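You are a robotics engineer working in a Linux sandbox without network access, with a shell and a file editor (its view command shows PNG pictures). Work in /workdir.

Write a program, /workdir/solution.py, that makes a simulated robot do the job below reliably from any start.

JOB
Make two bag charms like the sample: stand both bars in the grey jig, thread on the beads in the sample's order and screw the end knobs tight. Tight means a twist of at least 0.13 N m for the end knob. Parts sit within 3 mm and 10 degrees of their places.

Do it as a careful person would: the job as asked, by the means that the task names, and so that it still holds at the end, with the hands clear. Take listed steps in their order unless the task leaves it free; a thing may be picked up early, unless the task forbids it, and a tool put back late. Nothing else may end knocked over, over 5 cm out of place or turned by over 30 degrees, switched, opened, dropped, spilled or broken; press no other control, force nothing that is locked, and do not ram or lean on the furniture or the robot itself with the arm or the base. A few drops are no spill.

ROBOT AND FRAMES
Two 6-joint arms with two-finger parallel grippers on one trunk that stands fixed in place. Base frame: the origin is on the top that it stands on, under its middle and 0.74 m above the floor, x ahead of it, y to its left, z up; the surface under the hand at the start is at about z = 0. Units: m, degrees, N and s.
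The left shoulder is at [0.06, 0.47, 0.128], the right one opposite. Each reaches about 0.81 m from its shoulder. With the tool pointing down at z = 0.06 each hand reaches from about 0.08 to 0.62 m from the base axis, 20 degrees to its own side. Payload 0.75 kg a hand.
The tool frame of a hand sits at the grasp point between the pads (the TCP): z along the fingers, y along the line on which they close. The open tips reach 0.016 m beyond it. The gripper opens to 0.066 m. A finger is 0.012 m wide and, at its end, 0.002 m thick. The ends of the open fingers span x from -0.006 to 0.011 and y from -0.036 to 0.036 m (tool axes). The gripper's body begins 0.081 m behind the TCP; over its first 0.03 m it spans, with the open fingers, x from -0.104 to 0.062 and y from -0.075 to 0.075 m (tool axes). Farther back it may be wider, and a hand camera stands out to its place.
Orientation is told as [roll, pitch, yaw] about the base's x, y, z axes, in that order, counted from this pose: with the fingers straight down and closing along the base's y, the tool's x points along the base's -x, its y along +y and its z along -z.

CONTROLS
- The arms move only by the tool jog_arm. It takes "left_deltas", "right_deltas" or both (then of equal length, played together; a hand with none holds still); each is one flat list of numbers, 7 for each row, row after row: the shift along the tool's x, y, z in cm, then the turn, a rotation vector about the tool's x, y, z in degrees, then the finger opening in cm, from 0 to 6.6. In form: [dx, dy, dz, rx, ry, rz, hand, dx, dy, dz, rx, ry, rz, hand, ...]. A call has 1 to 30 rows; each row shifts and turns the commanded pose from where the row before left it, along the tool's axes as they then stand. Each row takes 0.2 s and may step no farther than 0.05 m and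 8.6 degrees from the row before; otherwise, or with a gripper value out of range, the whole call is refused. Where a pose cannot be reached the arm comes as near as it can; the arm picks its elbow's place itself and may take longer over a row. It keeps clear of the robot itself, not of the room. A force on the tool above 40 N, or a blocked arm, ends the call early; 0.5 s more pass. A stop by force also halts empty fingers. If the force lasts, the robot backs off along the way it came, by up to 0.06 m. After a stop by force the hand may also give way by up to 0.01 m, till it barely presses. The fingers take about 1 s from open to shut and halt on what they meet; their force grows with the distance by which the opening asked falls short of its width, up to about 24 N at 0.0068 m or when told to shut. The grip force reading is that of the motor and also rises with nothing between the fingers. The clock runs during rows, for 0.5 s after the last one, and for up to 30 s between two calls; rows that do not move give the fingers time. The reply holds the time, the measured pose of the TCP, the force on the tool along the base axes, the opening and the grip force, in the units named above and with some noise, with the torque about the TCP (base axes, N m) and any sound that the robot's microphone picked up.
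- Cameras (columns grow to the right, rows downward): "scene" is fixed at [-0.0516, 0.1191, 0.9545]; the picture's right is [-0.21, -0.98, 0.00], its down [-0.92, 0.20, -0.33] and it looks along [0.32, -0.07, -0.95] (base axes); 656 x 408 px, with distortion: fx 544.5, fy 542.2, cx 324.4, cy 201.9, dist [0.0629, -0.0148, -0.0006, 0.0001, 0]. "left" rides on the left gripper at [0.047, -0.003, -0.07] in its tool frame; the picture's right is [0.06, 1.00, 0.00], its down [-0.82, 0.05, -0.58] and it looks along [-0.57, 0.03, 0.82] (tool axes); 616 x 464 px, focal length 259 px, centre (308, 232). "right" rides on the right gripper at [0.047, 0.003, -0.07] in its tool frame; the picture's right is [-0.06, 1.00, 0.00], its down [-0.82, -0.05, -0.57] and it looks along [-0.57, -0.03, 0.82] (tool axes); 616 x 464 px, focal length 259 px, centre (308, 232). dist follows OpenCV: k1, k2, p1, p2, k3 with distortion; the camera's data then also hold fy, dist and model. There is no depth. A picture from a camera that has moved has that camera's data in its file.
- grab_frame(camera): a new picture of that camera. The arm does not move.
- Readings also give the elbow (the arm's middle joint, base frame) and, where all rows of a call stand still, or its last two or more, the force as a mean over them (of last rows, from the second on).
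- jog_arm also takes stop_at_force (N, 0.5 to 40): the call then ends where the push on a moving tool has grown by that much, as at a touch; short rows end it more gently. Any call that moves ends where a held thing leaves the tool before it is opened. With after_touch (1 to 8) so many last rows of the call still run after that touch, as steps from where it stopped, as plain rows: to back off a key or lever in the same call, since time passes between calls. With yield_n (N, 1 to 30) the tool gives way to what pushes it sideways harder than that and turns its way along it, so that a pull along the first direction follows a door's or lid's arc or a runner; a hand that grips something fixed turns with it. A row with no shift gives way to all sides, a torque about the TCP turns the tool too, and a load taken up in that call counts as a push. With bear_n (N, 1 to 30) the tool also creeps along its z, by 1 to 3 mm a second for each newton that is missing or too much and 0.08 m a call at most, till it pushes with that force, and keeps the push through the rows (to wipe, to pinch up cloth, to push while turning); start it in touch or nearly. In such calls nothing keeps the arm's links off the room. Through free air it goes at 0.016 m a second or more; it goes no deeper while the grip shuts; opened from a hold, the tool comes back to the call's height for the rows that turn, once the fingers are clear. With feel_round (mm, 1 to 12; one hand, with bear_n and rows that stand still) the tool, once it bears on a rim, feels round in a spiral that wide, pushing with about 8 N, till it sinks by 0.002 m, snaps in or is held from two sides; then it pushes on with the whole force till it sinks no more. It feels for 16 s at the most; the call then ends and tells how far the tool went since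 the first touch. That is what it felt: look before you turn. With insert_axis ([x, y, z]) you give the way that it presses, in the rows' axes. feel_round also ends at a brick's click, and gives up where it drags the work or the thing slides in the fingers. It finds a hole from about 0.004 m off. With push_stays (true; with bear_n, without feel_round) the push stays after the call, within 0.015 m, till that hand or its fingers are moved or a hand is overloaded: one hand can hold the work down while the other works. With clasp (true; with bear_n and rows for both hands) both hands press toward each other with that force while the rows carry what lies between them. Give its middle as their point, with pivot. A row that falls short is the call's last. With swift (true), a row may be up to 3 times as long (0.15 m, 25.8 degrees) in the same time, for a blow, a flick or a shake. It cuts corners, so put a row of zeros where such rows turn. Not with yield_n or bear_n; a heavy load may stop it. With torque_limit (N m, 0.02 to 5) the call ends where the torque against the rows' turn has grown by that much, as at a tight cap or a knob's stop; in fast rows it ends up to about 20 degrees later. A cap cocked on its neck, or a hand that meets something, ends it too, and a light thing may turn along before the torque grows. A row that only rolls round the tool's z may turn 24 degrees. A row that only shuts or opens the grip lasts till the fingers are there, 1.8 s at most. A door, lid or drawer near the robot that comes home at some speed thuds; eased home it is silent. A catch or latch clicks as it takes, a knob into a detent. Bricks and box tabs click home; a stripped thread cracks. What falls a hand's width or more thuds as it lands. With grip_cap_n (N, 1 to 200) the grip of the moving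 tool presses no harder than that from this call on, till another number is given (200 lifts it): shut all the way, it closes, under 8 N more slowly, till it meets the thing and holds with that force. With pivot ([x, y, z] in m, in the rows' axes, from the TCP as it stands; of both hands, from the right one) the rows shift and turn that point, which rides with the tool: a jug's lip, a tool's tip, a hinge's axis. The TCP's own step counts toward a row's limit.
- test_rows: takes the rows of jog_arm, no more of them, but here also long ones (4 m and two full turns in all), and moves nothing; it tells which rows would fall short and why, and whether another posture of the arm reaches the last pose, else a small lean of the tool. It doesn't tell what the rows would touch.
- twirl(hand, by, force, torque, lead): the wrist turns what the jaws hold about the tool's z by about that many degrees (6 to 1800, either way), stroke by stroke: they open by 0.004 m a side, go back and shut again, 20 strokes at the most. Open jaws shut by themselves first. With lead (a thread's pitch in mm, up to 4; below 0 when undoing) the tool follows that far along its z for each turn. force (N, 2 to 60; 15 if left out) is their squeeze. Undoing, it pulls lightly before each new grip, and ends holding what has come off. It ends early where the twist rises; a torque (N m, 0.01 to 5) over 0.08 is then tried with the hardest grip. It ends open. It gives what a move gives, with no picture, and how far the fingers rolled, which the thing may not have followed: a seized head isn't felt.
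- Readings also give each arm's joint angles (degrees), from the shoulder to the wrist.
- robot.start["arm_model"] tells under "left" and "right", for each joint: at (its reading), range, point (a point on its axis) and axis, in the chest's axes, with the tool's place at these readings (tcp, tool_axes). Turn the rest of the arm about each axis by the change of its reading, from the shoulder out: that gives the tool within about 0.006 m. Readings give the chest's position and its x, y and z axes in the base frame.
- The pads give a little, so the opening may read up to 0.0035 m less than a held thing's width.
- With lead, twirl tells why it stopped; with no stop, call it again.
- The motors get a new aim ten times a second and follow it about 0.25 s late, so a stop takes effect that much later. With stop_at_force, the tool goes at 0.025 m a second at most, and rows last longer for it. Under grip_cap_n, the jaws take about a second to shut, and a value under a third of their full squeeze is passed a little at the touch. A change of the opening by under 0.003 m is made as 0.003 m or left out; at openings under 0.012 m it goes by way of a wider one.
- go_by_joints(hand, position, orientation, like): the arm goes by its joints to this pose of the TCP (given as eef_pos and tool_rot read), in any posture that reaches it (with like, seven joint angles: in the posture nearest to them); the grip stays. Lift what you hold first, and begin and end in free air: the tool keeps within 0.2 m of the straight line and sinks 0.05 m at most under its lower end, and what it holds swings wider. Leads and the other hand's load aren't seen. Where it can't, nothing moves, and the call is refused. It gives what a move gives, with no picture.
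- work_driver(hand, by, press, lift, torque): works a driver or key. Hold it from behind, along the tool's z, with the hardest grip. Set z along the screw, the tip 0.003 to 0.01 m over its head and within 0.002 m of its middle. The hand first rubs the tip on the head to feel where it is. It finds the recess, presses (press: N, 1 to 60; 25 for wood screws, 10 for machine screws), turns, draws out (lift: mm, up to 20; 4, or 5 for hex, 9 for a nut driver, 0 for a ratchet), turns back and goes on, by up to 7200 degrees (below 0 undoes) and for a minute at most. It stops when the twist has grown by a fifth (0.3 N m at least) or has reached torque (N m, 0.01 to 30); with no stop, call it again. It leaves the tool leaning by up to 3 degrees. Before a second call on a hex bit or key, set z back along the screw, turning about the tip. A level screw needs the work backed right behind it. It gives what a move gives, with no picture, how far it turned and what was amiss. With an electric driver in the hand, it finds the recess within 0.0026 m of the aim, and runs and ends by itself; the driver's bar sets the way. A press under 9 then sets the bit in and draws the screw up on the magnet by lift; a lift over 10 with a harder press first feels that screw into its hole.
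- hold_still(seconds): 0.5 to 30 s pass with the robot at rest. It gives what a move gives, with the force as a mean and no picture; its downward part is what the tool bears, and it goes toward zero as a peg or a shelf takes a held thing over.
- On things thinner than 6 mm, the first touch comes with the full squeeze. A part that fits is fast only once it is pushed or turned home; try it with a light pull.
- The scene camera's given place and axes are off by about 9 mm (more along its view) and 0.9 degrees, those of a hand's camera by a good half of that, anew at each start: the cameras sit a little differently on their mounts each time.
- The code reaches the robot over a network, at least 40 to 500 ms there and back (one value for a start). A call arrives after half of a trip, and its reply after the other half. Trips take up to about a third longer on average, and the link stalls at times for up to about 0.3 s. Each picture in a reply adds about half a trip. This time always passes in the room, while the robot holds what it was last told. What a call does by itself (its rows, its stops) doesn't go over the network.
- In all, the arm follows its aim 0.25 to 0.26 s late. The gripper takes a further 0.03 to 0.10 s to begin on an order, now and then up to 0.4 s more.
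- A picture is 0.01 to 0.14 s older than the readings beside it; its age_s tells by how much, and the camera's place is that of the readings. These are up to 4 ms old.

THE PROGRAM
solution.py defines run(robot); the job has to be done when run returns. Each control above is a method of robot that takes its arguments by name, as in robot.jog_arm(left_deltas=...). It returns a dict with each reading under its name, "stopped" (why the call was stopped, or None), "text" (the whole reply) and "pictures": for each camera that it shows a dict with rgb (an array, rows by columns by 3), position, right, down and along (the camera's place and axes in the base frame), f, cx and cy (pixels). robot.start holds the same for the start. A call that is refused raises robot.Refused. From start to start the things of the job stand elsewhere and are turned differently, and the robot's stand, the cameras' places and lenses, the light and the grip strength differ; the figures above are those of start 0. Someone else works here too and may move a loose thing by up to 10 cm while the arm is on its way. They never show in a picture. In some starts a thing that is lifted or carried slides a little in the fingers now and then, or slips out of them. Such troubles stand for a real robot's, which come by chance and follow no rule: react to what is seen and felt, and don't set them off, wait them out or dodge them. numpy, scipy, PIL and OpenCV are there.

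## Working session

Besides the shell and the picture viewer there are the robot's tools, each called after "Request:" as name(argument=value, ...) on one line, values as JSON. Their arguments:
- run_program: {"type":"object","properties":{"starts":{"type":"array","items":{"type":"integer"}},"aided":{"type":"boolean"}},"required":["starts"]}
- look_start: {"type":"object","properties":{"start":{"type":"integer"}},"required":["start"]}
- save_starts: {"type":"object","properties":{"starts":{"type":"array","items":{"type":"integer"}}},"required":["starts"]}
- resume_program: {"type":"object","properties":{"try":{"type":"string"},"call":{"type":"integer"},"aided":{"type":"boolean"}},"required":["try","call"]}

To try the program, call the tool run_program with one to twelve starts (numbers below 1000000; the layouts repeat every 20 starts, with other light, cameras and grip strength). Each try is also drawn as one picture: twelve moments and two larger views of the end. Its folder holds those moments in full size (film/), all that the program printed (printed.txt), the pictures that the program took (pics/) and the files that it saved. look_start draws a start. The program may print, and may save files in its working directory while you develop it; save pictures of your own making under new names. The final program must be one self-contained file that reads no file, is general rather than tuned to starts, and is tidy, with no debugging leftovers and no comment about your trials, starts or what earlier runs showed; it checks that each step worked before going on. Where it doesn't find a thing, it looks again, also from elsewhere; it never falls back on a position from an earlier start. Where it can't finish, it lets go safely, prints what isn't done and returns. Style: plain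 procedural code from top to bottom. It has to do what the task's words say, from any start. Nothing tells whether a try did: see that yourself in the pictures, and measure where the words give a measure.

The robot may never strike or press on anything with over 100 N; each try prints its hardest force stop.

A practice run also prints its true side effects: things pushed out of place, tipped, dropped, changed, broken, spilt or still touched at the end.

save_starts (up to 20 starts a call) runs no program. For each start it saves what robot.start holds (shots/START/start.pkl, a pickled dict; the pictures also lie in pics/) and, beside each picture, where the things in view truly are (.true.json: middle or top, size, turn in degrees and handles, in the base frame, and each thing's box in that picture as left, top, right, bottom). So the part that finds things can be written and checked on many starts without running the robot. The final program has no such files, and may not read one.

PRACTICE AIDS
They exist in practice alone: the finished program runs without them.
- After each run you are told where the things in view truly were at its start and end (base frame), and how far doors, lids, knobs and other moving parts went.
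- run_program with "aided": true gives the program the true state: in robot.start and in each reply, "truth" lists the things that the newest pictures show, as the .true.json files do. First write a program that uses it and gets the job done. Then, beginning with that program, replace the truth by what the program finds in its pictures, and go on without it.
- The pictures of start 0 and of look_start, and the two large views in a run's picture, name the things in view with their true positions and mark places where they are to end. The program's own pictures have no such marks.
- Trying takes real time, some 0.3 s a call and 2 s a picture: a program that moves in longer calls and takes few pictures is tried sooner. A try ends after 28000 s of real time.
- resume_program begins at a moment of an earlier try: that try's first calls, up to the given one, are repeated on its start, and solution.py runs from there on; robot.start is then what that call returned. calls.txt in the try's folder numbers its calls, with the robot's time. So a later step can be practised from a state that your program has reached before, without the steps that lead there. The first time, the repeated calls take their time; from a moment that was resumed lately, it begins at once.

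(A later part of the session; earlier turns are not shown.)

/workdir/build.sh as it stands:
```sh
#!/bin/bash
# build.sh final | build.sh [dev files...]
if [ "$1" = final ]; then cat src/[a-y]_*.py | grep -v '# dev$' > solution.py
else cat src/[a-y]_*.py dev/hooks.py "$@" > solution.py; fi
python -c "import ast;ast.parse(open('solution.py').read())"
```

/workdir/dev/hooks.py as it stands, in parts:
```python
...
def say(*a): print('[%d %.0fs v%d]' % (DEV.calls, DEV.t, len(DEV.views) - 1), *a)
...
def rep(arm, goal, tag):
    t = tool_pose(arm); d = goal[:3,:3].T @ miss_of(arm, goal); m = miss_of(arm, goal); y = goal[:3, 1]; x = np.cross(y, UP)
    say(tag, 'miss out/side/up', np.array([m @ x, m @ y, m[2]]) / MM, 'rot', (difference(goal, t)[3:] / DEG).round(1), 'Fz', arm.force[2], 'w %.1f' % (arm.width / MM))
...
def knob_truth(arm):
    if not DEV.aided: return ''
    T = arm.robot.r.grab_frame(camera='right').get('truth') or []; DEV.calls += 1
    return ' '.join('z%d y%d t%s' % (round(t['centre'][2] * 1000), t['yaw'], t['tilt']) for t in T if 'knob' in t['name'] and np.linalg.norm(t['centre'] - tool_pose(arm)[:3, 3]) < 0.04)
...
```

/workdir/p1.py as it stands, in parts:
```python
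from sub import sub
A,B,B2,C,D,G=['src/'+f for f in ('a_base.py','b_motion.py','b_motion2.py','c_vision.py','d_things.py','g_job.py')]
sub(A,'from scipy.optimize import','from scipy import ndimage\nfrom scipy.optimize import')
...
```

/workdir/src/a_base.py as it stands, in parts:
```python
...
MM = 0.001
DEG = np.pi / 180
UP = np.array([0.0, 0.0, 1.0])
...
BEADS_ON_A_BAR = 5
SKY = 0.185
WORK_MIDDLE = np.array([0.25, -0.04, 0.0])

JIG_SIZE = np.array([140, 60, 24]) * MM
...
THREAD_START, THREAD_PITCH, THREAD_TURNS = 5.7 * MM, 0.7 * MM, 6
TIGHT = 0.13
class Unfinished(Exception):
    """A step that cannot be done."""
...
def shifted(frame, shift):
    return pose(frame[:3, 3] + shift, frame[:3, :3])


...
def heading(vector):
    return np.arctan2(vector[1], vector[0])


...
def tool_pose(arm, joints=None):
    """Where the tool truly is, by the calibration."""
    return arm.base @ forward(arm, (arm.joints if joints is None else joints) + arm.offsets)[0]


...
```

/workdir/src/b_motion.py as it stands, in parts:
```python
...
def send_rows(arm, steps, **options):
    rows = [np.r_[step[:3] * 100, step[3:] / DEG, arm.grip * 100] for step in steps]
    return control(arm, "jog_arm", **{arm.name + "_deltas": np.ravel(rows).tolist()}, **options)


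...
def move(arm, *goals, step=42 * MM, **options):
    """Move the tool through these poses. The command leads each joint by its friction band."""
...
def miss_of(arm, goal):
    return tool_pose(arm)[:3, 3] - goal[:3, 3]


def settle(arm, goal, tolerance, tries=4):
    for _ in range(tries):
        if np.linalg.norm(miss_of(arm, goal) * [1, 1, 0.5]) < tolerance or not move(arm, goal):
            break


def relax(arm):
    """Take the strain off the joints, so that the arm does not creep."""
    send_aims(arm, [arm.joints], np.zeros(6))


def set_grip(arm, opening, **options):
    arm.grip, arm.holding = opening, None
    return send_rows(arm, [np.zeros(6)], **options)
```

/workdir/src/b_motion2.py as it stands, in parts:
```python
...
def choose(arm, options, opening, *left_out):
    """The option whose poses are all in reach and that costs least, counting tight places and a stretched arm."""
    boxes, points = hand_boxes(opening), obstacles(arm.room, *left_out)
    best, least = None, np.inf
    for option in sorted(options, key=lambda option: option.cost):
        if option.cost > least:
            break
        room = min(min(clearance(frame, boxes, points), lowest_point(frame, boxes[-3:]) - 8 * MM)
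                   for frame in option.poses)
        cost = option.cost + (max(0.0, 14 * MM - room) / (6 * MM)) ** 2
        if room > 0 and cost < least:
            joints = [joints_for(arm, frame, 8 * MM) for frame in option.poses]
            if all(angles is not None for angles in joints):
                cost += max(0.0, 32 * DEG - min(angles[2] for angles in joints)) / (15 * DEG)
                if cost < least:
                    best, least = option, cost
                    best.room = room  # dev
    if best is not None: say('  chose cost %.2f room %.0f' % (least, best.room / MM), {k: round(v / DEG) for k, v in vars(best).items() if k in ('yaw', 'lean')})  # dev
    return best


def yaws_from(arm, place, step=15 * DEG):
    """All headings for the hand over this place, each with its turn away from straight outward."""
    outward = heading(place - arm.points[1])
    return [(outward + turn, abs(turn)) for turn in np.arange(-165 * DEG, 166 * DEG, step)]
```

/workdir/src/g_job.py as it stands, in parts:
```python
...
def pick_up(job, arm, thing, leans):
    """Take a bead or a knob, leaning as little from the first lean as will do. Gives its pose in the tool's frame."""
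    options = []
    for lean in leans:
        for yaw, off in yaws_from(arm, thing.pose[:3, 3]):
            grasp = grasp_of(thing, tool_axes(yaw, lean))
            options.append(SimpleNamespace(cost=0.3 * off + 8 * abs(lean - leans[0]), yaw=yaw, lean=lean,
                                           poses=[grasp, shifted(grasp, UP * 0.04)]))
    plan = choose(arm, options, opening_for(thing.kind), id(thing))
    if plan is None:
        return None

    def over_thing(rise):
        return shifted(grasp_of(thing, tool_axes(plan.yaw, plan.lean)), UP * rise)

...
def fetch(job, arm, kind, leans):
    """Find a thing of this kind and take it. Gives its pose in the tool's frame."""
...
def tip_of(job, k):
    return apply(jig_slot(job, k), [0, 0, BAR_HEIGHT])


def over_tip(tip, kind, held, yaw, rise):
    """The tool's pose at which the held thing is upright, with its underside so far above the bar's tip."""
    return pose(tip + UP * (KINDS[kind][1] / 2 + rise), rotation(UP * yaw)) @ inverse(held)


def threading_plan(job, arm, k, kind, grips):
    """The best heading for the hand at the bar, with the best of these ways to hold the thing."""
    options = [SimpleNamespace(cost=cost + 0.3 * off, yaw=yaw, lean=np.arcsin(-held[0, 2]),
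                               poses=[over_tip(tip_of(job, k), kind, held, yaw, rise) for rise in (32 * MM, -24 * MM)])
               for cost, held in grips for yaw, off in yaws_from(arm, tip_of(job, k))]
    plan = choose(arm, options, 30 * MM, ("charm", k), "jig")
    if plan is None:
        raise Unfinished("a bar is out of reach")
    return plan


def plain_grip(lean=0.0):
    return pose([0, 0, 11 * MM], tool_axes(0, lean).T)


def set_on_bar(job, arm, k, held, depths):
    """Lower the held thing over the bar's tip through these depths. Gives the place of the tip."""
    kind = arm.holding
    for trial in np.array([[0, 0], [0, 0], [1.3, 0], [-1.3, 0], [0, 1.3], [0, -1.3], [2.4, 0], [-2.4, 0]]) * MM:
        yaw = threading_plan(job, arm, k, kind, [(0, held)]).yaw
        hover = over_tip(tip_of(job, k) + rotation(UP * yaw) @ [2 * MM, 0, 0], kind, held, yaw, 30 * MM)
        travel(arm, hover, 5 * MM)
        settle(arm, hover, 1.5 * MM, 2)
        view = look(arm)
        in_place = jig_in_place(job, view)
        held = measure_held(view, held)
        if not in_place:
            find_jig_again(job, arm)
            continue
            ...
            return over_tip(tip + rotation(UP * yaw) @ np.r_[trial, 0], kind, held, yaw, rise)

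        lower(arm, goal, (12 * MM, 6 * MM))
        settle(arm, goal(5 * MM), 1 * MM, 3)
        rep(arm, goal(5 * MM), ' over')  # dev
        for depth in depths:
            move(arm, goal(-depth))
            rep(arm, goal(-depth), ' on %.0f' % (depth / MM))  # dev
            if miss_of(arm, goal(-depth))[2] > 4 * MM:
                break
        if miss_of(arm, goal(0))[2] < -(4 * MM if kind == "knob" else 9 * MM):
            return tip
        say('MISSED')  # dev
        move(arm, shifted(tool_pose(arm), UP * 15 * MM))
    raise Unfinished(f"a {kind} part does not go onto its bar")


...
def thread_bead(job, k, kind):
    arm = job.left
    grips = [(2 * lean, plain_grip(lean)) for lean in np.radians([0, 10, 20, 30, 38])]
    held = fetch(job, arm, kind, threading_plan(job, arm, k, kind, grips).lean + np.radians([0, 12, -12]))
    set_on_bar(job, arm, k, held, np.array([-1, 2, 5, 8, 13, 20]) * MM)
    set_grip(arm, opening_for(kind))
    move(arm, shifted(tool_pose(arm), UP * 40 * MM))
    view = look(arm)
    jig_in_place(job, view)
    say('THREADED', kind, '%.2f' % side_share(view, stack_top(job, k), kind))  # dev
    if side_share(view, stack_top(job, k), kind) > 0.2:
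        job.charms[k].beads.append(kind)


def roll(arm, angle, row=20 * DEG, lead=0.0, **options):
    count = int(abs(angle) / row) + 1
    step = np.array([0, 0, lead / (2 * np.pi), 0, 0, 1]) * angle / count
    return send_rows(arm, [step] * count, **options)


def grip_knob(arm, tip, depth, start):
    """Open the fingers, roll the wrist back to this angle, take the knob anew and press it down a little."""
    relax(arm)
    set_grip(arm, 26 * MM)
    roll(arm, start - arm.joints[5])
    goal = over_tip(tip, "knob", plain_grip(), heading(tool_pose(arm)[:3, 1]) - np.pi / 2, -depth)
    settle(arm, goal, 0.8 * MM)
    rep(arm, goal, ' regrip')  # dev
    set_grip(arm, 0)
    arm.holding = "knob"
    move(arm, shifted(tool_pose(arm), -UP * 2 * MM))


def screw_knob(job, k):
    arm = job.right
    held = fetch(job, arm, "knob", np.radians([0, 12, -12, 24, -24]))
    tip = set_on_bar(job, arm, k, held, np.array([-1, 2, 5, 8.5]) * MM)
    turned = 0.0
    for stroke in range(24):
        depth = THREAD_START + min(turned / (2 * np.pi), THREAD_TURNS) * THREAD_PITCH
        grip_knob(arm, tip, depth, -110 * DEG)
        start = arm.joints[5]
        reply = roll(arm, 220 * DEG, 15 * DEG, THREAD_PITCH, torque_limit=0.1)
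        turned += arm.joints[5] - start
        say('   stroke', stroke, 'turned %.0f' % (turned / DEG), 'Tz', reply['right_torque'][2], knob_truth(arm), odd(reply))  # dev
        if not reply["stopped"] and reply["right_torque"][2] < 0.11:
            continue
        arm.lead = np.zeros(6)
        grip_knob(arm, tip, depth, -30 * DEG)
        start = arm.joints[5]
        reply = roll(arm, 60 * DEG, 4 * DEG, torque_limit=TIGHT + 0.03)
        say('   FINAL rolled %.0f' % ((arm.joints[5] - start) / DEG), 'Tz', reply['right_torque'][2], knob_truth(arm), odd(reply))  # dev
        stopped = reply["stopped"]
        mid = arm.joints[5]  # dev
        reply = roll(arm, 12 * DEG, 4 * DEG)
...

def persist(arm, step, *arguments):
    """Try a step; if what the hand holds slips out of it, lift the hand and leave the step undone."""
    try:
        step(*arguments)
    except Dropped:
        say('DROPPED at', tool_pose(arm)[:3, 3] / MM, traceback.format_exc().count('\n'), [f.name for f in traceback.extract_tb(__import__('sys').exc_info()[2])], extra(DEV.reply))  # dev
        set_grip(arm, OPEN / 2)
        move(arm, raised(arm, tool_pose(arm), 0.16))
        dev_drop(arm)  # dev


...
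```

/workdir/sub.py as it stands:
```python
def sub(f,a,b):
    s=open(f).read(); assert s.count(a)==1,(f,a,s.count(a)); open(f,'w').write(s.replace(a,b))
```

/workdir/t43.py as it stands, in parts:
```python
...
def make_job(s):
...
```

```bash
cd /workdir && cat > p2.py <<'E'
from sub import sub
A,B,B2,C,D,G=['src/'+f for f in ('a_base.py','b_motion.py','b_motion2.py','c_vision.py','d_things.py','g_job.py')]
s=open(G).read(); a=s.index('def roll(arm'); b=s.index('def persist(')
s=s[:a]+'''def roll(arm, angle, row=20 * DEG, lead=0.0, **options):
    count = int(np.ceil(abs(angle) / row - 0.01)) or 1
    step = np.array([0, 0, lead / (2 * np.pi), 0, 0, 1]) * angle / count
    reply = send_rows(arm, [step] * count, **options)
    if reply["stopped"]:
        arm.lead = np.zeros(6)
    return reply


def stroke(arm, tip, depth, angle, row, limit):
    """Take the knob anew, press it down a little and turn it. Gives the turn, and the twist that the wrist felt."""
    roll(arm, -angle / 2 - arm.joints[5])
    goal = over_tip(tip, "knob", plain_grip(), heading(tool_pose(arm)[:3, 1]) - np.pi / 2, -depth)
    settle(arm, goal, 0.8 * MM)
    rep(arm, goal, ' regrip')  # dev
    set_grip(arm, 0)
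    if arm.width < 9 * MM:
        raise Dropped
    move(arm, shifted(tool_pose(arm), -UP * 2 * MM))
    start = arm.joints[5]
    reply = roll(arm, angle, row, THREAD_PITCH, torque_limit=limit)
    turn, gripped = arm.joints[5] - start, arm.width > 9 * MM
    say('   stroke %.0f of %.0f' % (turn / DEG, angle / DEG), 'Tz', reply['right_torque'][2], 'w %.1f' % (arm.width / MM), 'STOP' * bool(reply['stopped']), knob_truth(arm))  # dev
    relax(arm)
    set_grip(arm, 26 * MM)
    return turn, (limit if reply["stopped"] else reply["right_torque"][2]) if gripped else None


def screw_down(arm, tip):
    """Spin the knob down in long strokes and tighten it in short ones. Tells whether it is tight."""
    turned = 0.0
    for _ in range(20):
        depth = THREAD_START + min(turned / (2 * np.pi), THREAD_TURNS) * THREAD_PITCH
        turn, twist = stroke(arm, tip, depth, 220 * DEG, 15 * DEG, 0.1)
        turned += turn
        if twist is not None and twist < 0.1:
            continue
        twists = []
        for _ in range(6):
            turn, twist = stroke(arm, tip, depth, 30 * DEG, 6 * DEG, TIGHT + 0.03)
            twists += [] if twist is None else [twist]
            if len(twists) >= 3 and (max(twists[-2:]) >= TIGHT or np.mean(twists) < 0.085):
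                break
        say('   TIGHTENED? turned %.0f' % (turned / DEG), twists)  # dev
        if twists and np.mean(twists) > 0.085:
            return True
    return False


def screw_knob(job, k):
    arm = job.right
    held = fetch(job, arm, "knob", leans_at_bar(job, arm, k, "knob"))
    tip = set_on_bar(job, arm, k, held, np.array([-1, 2, 5, 8.5]) * MM)
    relax(arm)
    set_grip(arm, 26 * MM)
    move(arm, over_tip(tip, "knob", plain_grip(), heading(tool_pose(arm)[:3, 1]) - np.pi / 2, -THREAD_START))
    job.charms[k].closed = screw_down(arm, tip)
    move(arm, shifted(tool_pose(arm), UP * 0.035))
    if not job.charms[k].closed:
        raise Unfinished("a knob does not get tight")


'''+s[b:]
a=s.index('def threading_plan'); b=s.index('def plain_grip')
s=s[:a]+'''def threading_plan(job, arm, k, kind, held):
    """The best heading for the hand at the bar, or None."""
    options = [SimpleNamespace(cost=0.3 * off, yaw=yaw,
                               poses=[over_tip(tip_of(job, k), kind, held, yaw, rise) for rise in (32 * MM, -24 * MM)])
               for yaw, off in yaws_from(arm, tip_of(job, k))]
    return choose(arm, options, 30 * MM, ("charm", k), "jig")


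def leans_at_bar(job, arm, k, kind):
    """The leans of the hand at which it can bring a thing to this bar, each with its cost."""
    plans = {lean: threading_plan(job, arm, k, kind, plain_grip(lean)) for lean in np.arange(-36, 37, 12) * DEG}
    return {lean: plan.cost + 5 * abs(lean) for lean, plan in plans.items() if plan is not None}


'''+s[b:]
open(G,'w').write(s)
sub(G,'''        yaw = threading_plan(job, arm, k, kind, [(0, held)]).yaw
''','''        plan = threading_plan(job, arm, k, kind, held)
        if plan is None:
            raise Unfinished("a bar is out of reach")
        yaw = plan.yaw
''')
sub(G,'''    grips = [(2 * lean, plain_grip(lean)) for lean in np.radians([0, 10, 20, 30, 38])]
    held = fetch(job, arm, kind, threading_plan(job, arm, k, kind, grips).lean + np.radians([0, 12, -12]))
''','''    held = fetch(job, arm, kind, leans_at_bar(job, arm, k, kind))
''')
sub(G,'''    """Take a bead or a knob, leaning as little from the first lean as will do. Gives its pose in the tool's frame."""
    options = []
    for lean in leans:''','''    """Take a bead or a knob with one of these leans of the hand. Gives its pose in the tool's frame, or None."""
    options = []
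    for lean, cost in leans.items():''')
sub(G,'cost=0.3 * off + 8 * abs(lean - leans[0]), yaw','cost=cost + 0.3 * off, yaw')
sub(G,'''< -(4 * MM if kind == "knob" else 9 * MM):''','''< -(3.2 * MM if kind == "knob" else 9 * MM):''')
sub(G,'''            if miss_of(arm, goal(-depth))[2] > 4 * MM:
                break''','''            if miss_of(arm, goal(-depth))[2] > 5 * MM:
                break''')
sub(B2,'''                if cost < least:
                    best, least = option, cost
                    best.room = room  # dev
    if best is not None: say('  chose cost %.2f room %.0f' % (least, best.room / MM), {k: round(v / DEG) for k, v in vars(best).items() if k in ('yaw', 'lean')})  # dev
    return best''','''                if cost < least:
                    best, least = option, cost
                    best.room = room  # dev
    if best is not None:
        best.cost = least
        if hasattr(best, 'lean'): say('  chose cost %.2f room %.0f' % (least, best.room / MM), {k: round(v / DEG) for k, v in vars(best).items() if k in ('yaw', 'lean')})  # dev
    return best''')
E
python p2.py && cat > t45.py <<'E'
from t43 import *
for s in range(20):
    job=make_job(s); out=[]; t0=time.time()
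    for arm,kind in ((job.left,'pink'),(job.right,'knob')):
        for k in range(2):
            L=leans_at_bar(job,arm,k,kind); out.append(' '.join('%d:%.1f'%(round(l/DEG),c) for l,c in L.items()))
    print(s,'%.1fs'%(time.time()-t0),' | '.join(out))
E
python t45.py
```

```text
0 0.1s -36:3.7 -24:2.6 -12:1.6 12:1.0 24:2.2 36:3.3 | -36:3.6 -24:2.6 -12:1.3 0:0.0 12:1.0 24:2.1 36:3.1 | -36:3.4 -24:2.1 -12:1.0 0:0.0 12:1.0 24:2.1 36:3.1 | -36:3.4 -24:2.1 -12:1.0 0:0.0 12:1.0 24:2.1 36:3.1
1 0.2s -36:3.8 -24:2.8 24:2.2 36:3.2 | -36:3.7 -24:2.6 -12:1.7 12:1.0 24:2.1 36:3.1 | -36:3.5 -24:2.4 -12:1.1 0:0.0 12:1.0 24:2.2 36:3.2 | -36:3.5 -24:2.3 -12:1.0 0:0.0 12:1.0 24:2.1 36:3.1
2 0.2s -36:3.5 -24:2.3 -12:1.0 0:0.0 12:1.0 24:2.1 36:3.1 | -36:3.8 -24:2.7 -12:1.7 12:1.0 24:2.1 36:3.5 | -36:3.5 -24:2.3 -12:1.0 0:0.0 12:1.0 24:2.2 36:3.2 | -36:3.8 -24:2.2 -12:1.1 0:0.0 12:1.0 24:2.1 36:3.1
3 0.1s -36:3.5 -24:2.4 -12:1.0 0:0.0 12:1.0 24:2.1 36:3.1 | -36:3.7 -24:2.6 -12:1.7 12:1.0 24:2.1 36:3.5 | -36:3.5 -24:2.4 -12:1.0 0:0.0 12:1.0 24:2.2 36:3.3 | -36:3.5 -24:2.2 -12:1.1 0:0.0 12:1.0 24:2.1 36:3.1
4 0.2s -36:3.8 -24:2.7 -12:1.3 0:0.0 12:1.0 24:2.1 36:3.1 | -36:3.7 -24:2.6 -12:1.7 12:1.0 24:2.1 36:3.3 | -36:3.5 -24:2.1 -12:1.0 0:0.0 12:1.0 24:2.1 36:3.1 | -36:3.4 -24:2.1 -12:1.0 0:0.0 12:1.0 24:2.1 36:3.1
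5 0.2s -36:3.6 -24:2.5 -12:1.3 0:0.0 12:1.0 24:2.1 36:3.1 | -36:4.3 -24:2.8 -12:1.8 12:1.0 24:2.1 36:4.0 | -36:3.4 -24:2.1 -12:1.0 0:0.0 12:1.0 24:2.1 36:3.6 | -36:3.4 -24:2.3 -12:1.0 0:0.0 12:1.0 24:2.1 36:3.1
6 0.1s -36:3.6 -24:2.6 -12:1.5 0:0.0 12:1.0 24:2.1 36:3.5 | -36:3.5 -24:2.4 -12:1.0 0:0.0 12:1.0 24:2.1 36:3.1 | -36:3.4 -24:2.3 -12:1.1 0:0.0 12:1.0 24:2.1 36:3.1 | -36:3.9 -24:2.4 -12:1.0 0:0.0 12:1.0 24:2.1 36:3.3
7 0.2s -36:3.5 -24:2.3 -12:1.0 0:0.0 12:1.0 24:2.1 36:3.4 | -36:3.4 -24:2.3 -12:1.1 0:0.0 12:1.0 24:2.1 36:3.1 | -36:3.8 -24:2.5 -12:1.3 0:0.0 12:1.0 24:2.1 36:3.1 | -36:4.0 -24:2.6 -12:1.4 0:0.0 12:1.0 24:2.1 36:3.1
8 0.2s -36:3.8 -24:2.7 -12:1.1 0:0.0 12:1.0 24:2.1 36:3.1 | -36:3.8 -24:2.6 -12:1.6 12:1.0 24:2.1 36:3.4 | -36:3.4 -24:2.1 -12:1.0 0:0.0 12:1.0 24:2.1 36:3.2 | -36:3.7 -24:2.1 -12:1.0 0:0.0 12:1.0 24:2.1 36:3.1
9 0.2s -36:3.8 -24:2.7 -12:1.8 12:1.0 24:2.1 36:3.1 | -36:3.7 -24:2.7 -12:1.8 12:1.0 24:2.1 36:3.1 | -36:3.8 -24:2.5 -12:1.4 0:0.0 12:1.0 24:2.1 36:3.4 | -36:3.5 -24:2.3 -12:1.0 0:0.0 12:1.0 24:2.1 36:3.1
10 0.2s -36:3.5 -24:2.5 -12:1.0 0:0.0 12:1.0 24:2.1 36:3.1 | -36:3.7 -24:2.6 -12:1.8 12:1.0 24:2.1 36:3.5 | -36:3.5 -24:2.3 -12:1.0 0:0.0 12:1.0 24:2.1 36:3.5 | -36:3.4 -24:2.3 -12:1.0 0:0.0 12:1.0 24:2.1 36:3.1
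11 0.1s -36:3.4 -24:2.3 -12:1.0 0:0.0 12:1.0 24:2.1 36:3.1 | -36:3.5 -24:2.3 -12:1.0 0:0.0 12:1.0 24:2.1 36:3.4 | -36:4.0 -24:2.6 -12:1.6 12:1.0 24:2.1 36:3.1 | -36:3.6 -24:2.6 -12:1.4 0:0.0 12:1.0 24:2.1 36:3.1
12 0.2s -36:3.8 -24:2.7 -12:1.8 12:1.0 24:2.1 36:3.1 | -36:7.3 36:3.8 | -36:3.1 -24:2.1 -12:1.0 0:0.0 12:1.0 24:2.1 36:3.5 | -36:3.5 -24:2.2 -12:1.0 0:0.0 12:1.0 24:2.1 36:3.1
13 0.1s -36:3.6 -24:2.6 -12:1.4 0:0.0 12:1.0 24:2.2 36:3.2 | -36:3.5 -24:2.5 -12:1.2 0:0.0 12:1.0 24:2.1 36:3.1 | -36:3.5 -24:2.4 -12:1.0 0:0.0 12:1.0 24:2.1 36:3.2 | -36:3.5 -24:2.3 -12:1.0 0:0.0 12:1.0 24:2.1 36:3.1
14 0.1s -36:3.8 -24:2.4 -12:1.1 0:0.0 12:1.0 24:2.1 36:3.1 | -36:3.6 -24:2.6 -12:1.5 0:0.0 12:1.0 24:2.2 36:3.3 | -36:3.8 -24:2.1 -12:1.0 0:0.0 12:1.0 24:2.1 36:3.1 | -36:3.4 -24:2.1 -12:1.0 0:0.0 12:1.0 24:2.1 36:3.1
15 0.2s -36:3.8 -24:2.6 -12:1.5 0:0.0 12:1.0 24:2.1 36:3.1 | -36:4.0 -24:2.6 -12:1.6 12:1.0 24:2.1 36:3.1 | -36:3.5 -24:2.1 -12:1.0 0:0.0 12:1.0 24:2.2 36:3.3 | -36:3.3 -24:2.2 -12:1.1 0:0.0 12:1.0 24:2.1 36:3.1
16 0.2s -36:7.1 -24:2.6 -12:1.5 0:0.0 12:1.0 24:2.1 36:3.1 | -36:3.6 -24:2.5 -12:1.4 0:0.0 12:1.0 24:2.1 36:3.1 | -36:3.8 -24:2.2 -12:1.1 0:0.0 12:1.0 24:2.1 36:3.1 | -36:3.4 -24:2.1 -12:1.0 0:0.0 12:1.0 24:2.2 36:3.3
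17 0.2s -36:3.8 -24:2.7 -12:1.3 0:0.0 12:1.0 24:2.1 36:3.1 | -36:4.0 -24:2.4 -12:1.0 0:0.0 12:1.0 24:2.1 36:3.1 | -36:3.8 -24:2.3 -12:1.0 0:0.0 12:1.0 24:2.2 36:3.2 | -36:3.9 -24:2.1 -12:1.0 0:0.0 12:1.0 24:2.1 36:3.1
18 0.1s -36:3.5 -24:2.5 -12:1.3 0:0.0 12:1.0 24:2.1 36:3.1 | -36:3.7 -24:2.6 -12:1.7 12:1.0 24:2.1 36:3.4 | -36:3.6 -24:2.6 -12:1.5 0:0.0 12:1.0 24:2.1 36:3.5 | -36:3.5 -24:2.4 -12:1.0 0:0.0 12:1.0 24:2.1 36:3.1
19 0.2s -36:3.7 -24:2.7 -12:1.8 12:1.0 24:2.1 36:3.5 | -36:3.5 -24:2.4 -12:1.1 0:0.0 12:1.0 24:2.1 36:3.1 | -36:3.4 -24:2.2 -12:1.1 0:0.0 12:1.0 24:2.1 36:3.1 | -36:3.5 -24:2.3 -12:1.0 0:0.0 12:1.0 24:2.2 36:3.3
```

```bash
cd /workdir && python - <<'E'
from sub import sub
sub('src/g_job.py','for lean in np.arange(-36, 37, 12) * DEG}','for lean in LEANS}')
sub('src/a_base.py','SKY = 0.185\n','SKY = 0.185\nLEANS = np.radians([0, 12, -12, 24, -24, 35, -35, 40])\n')
E
./build.sh
```

```text
(no output)
```

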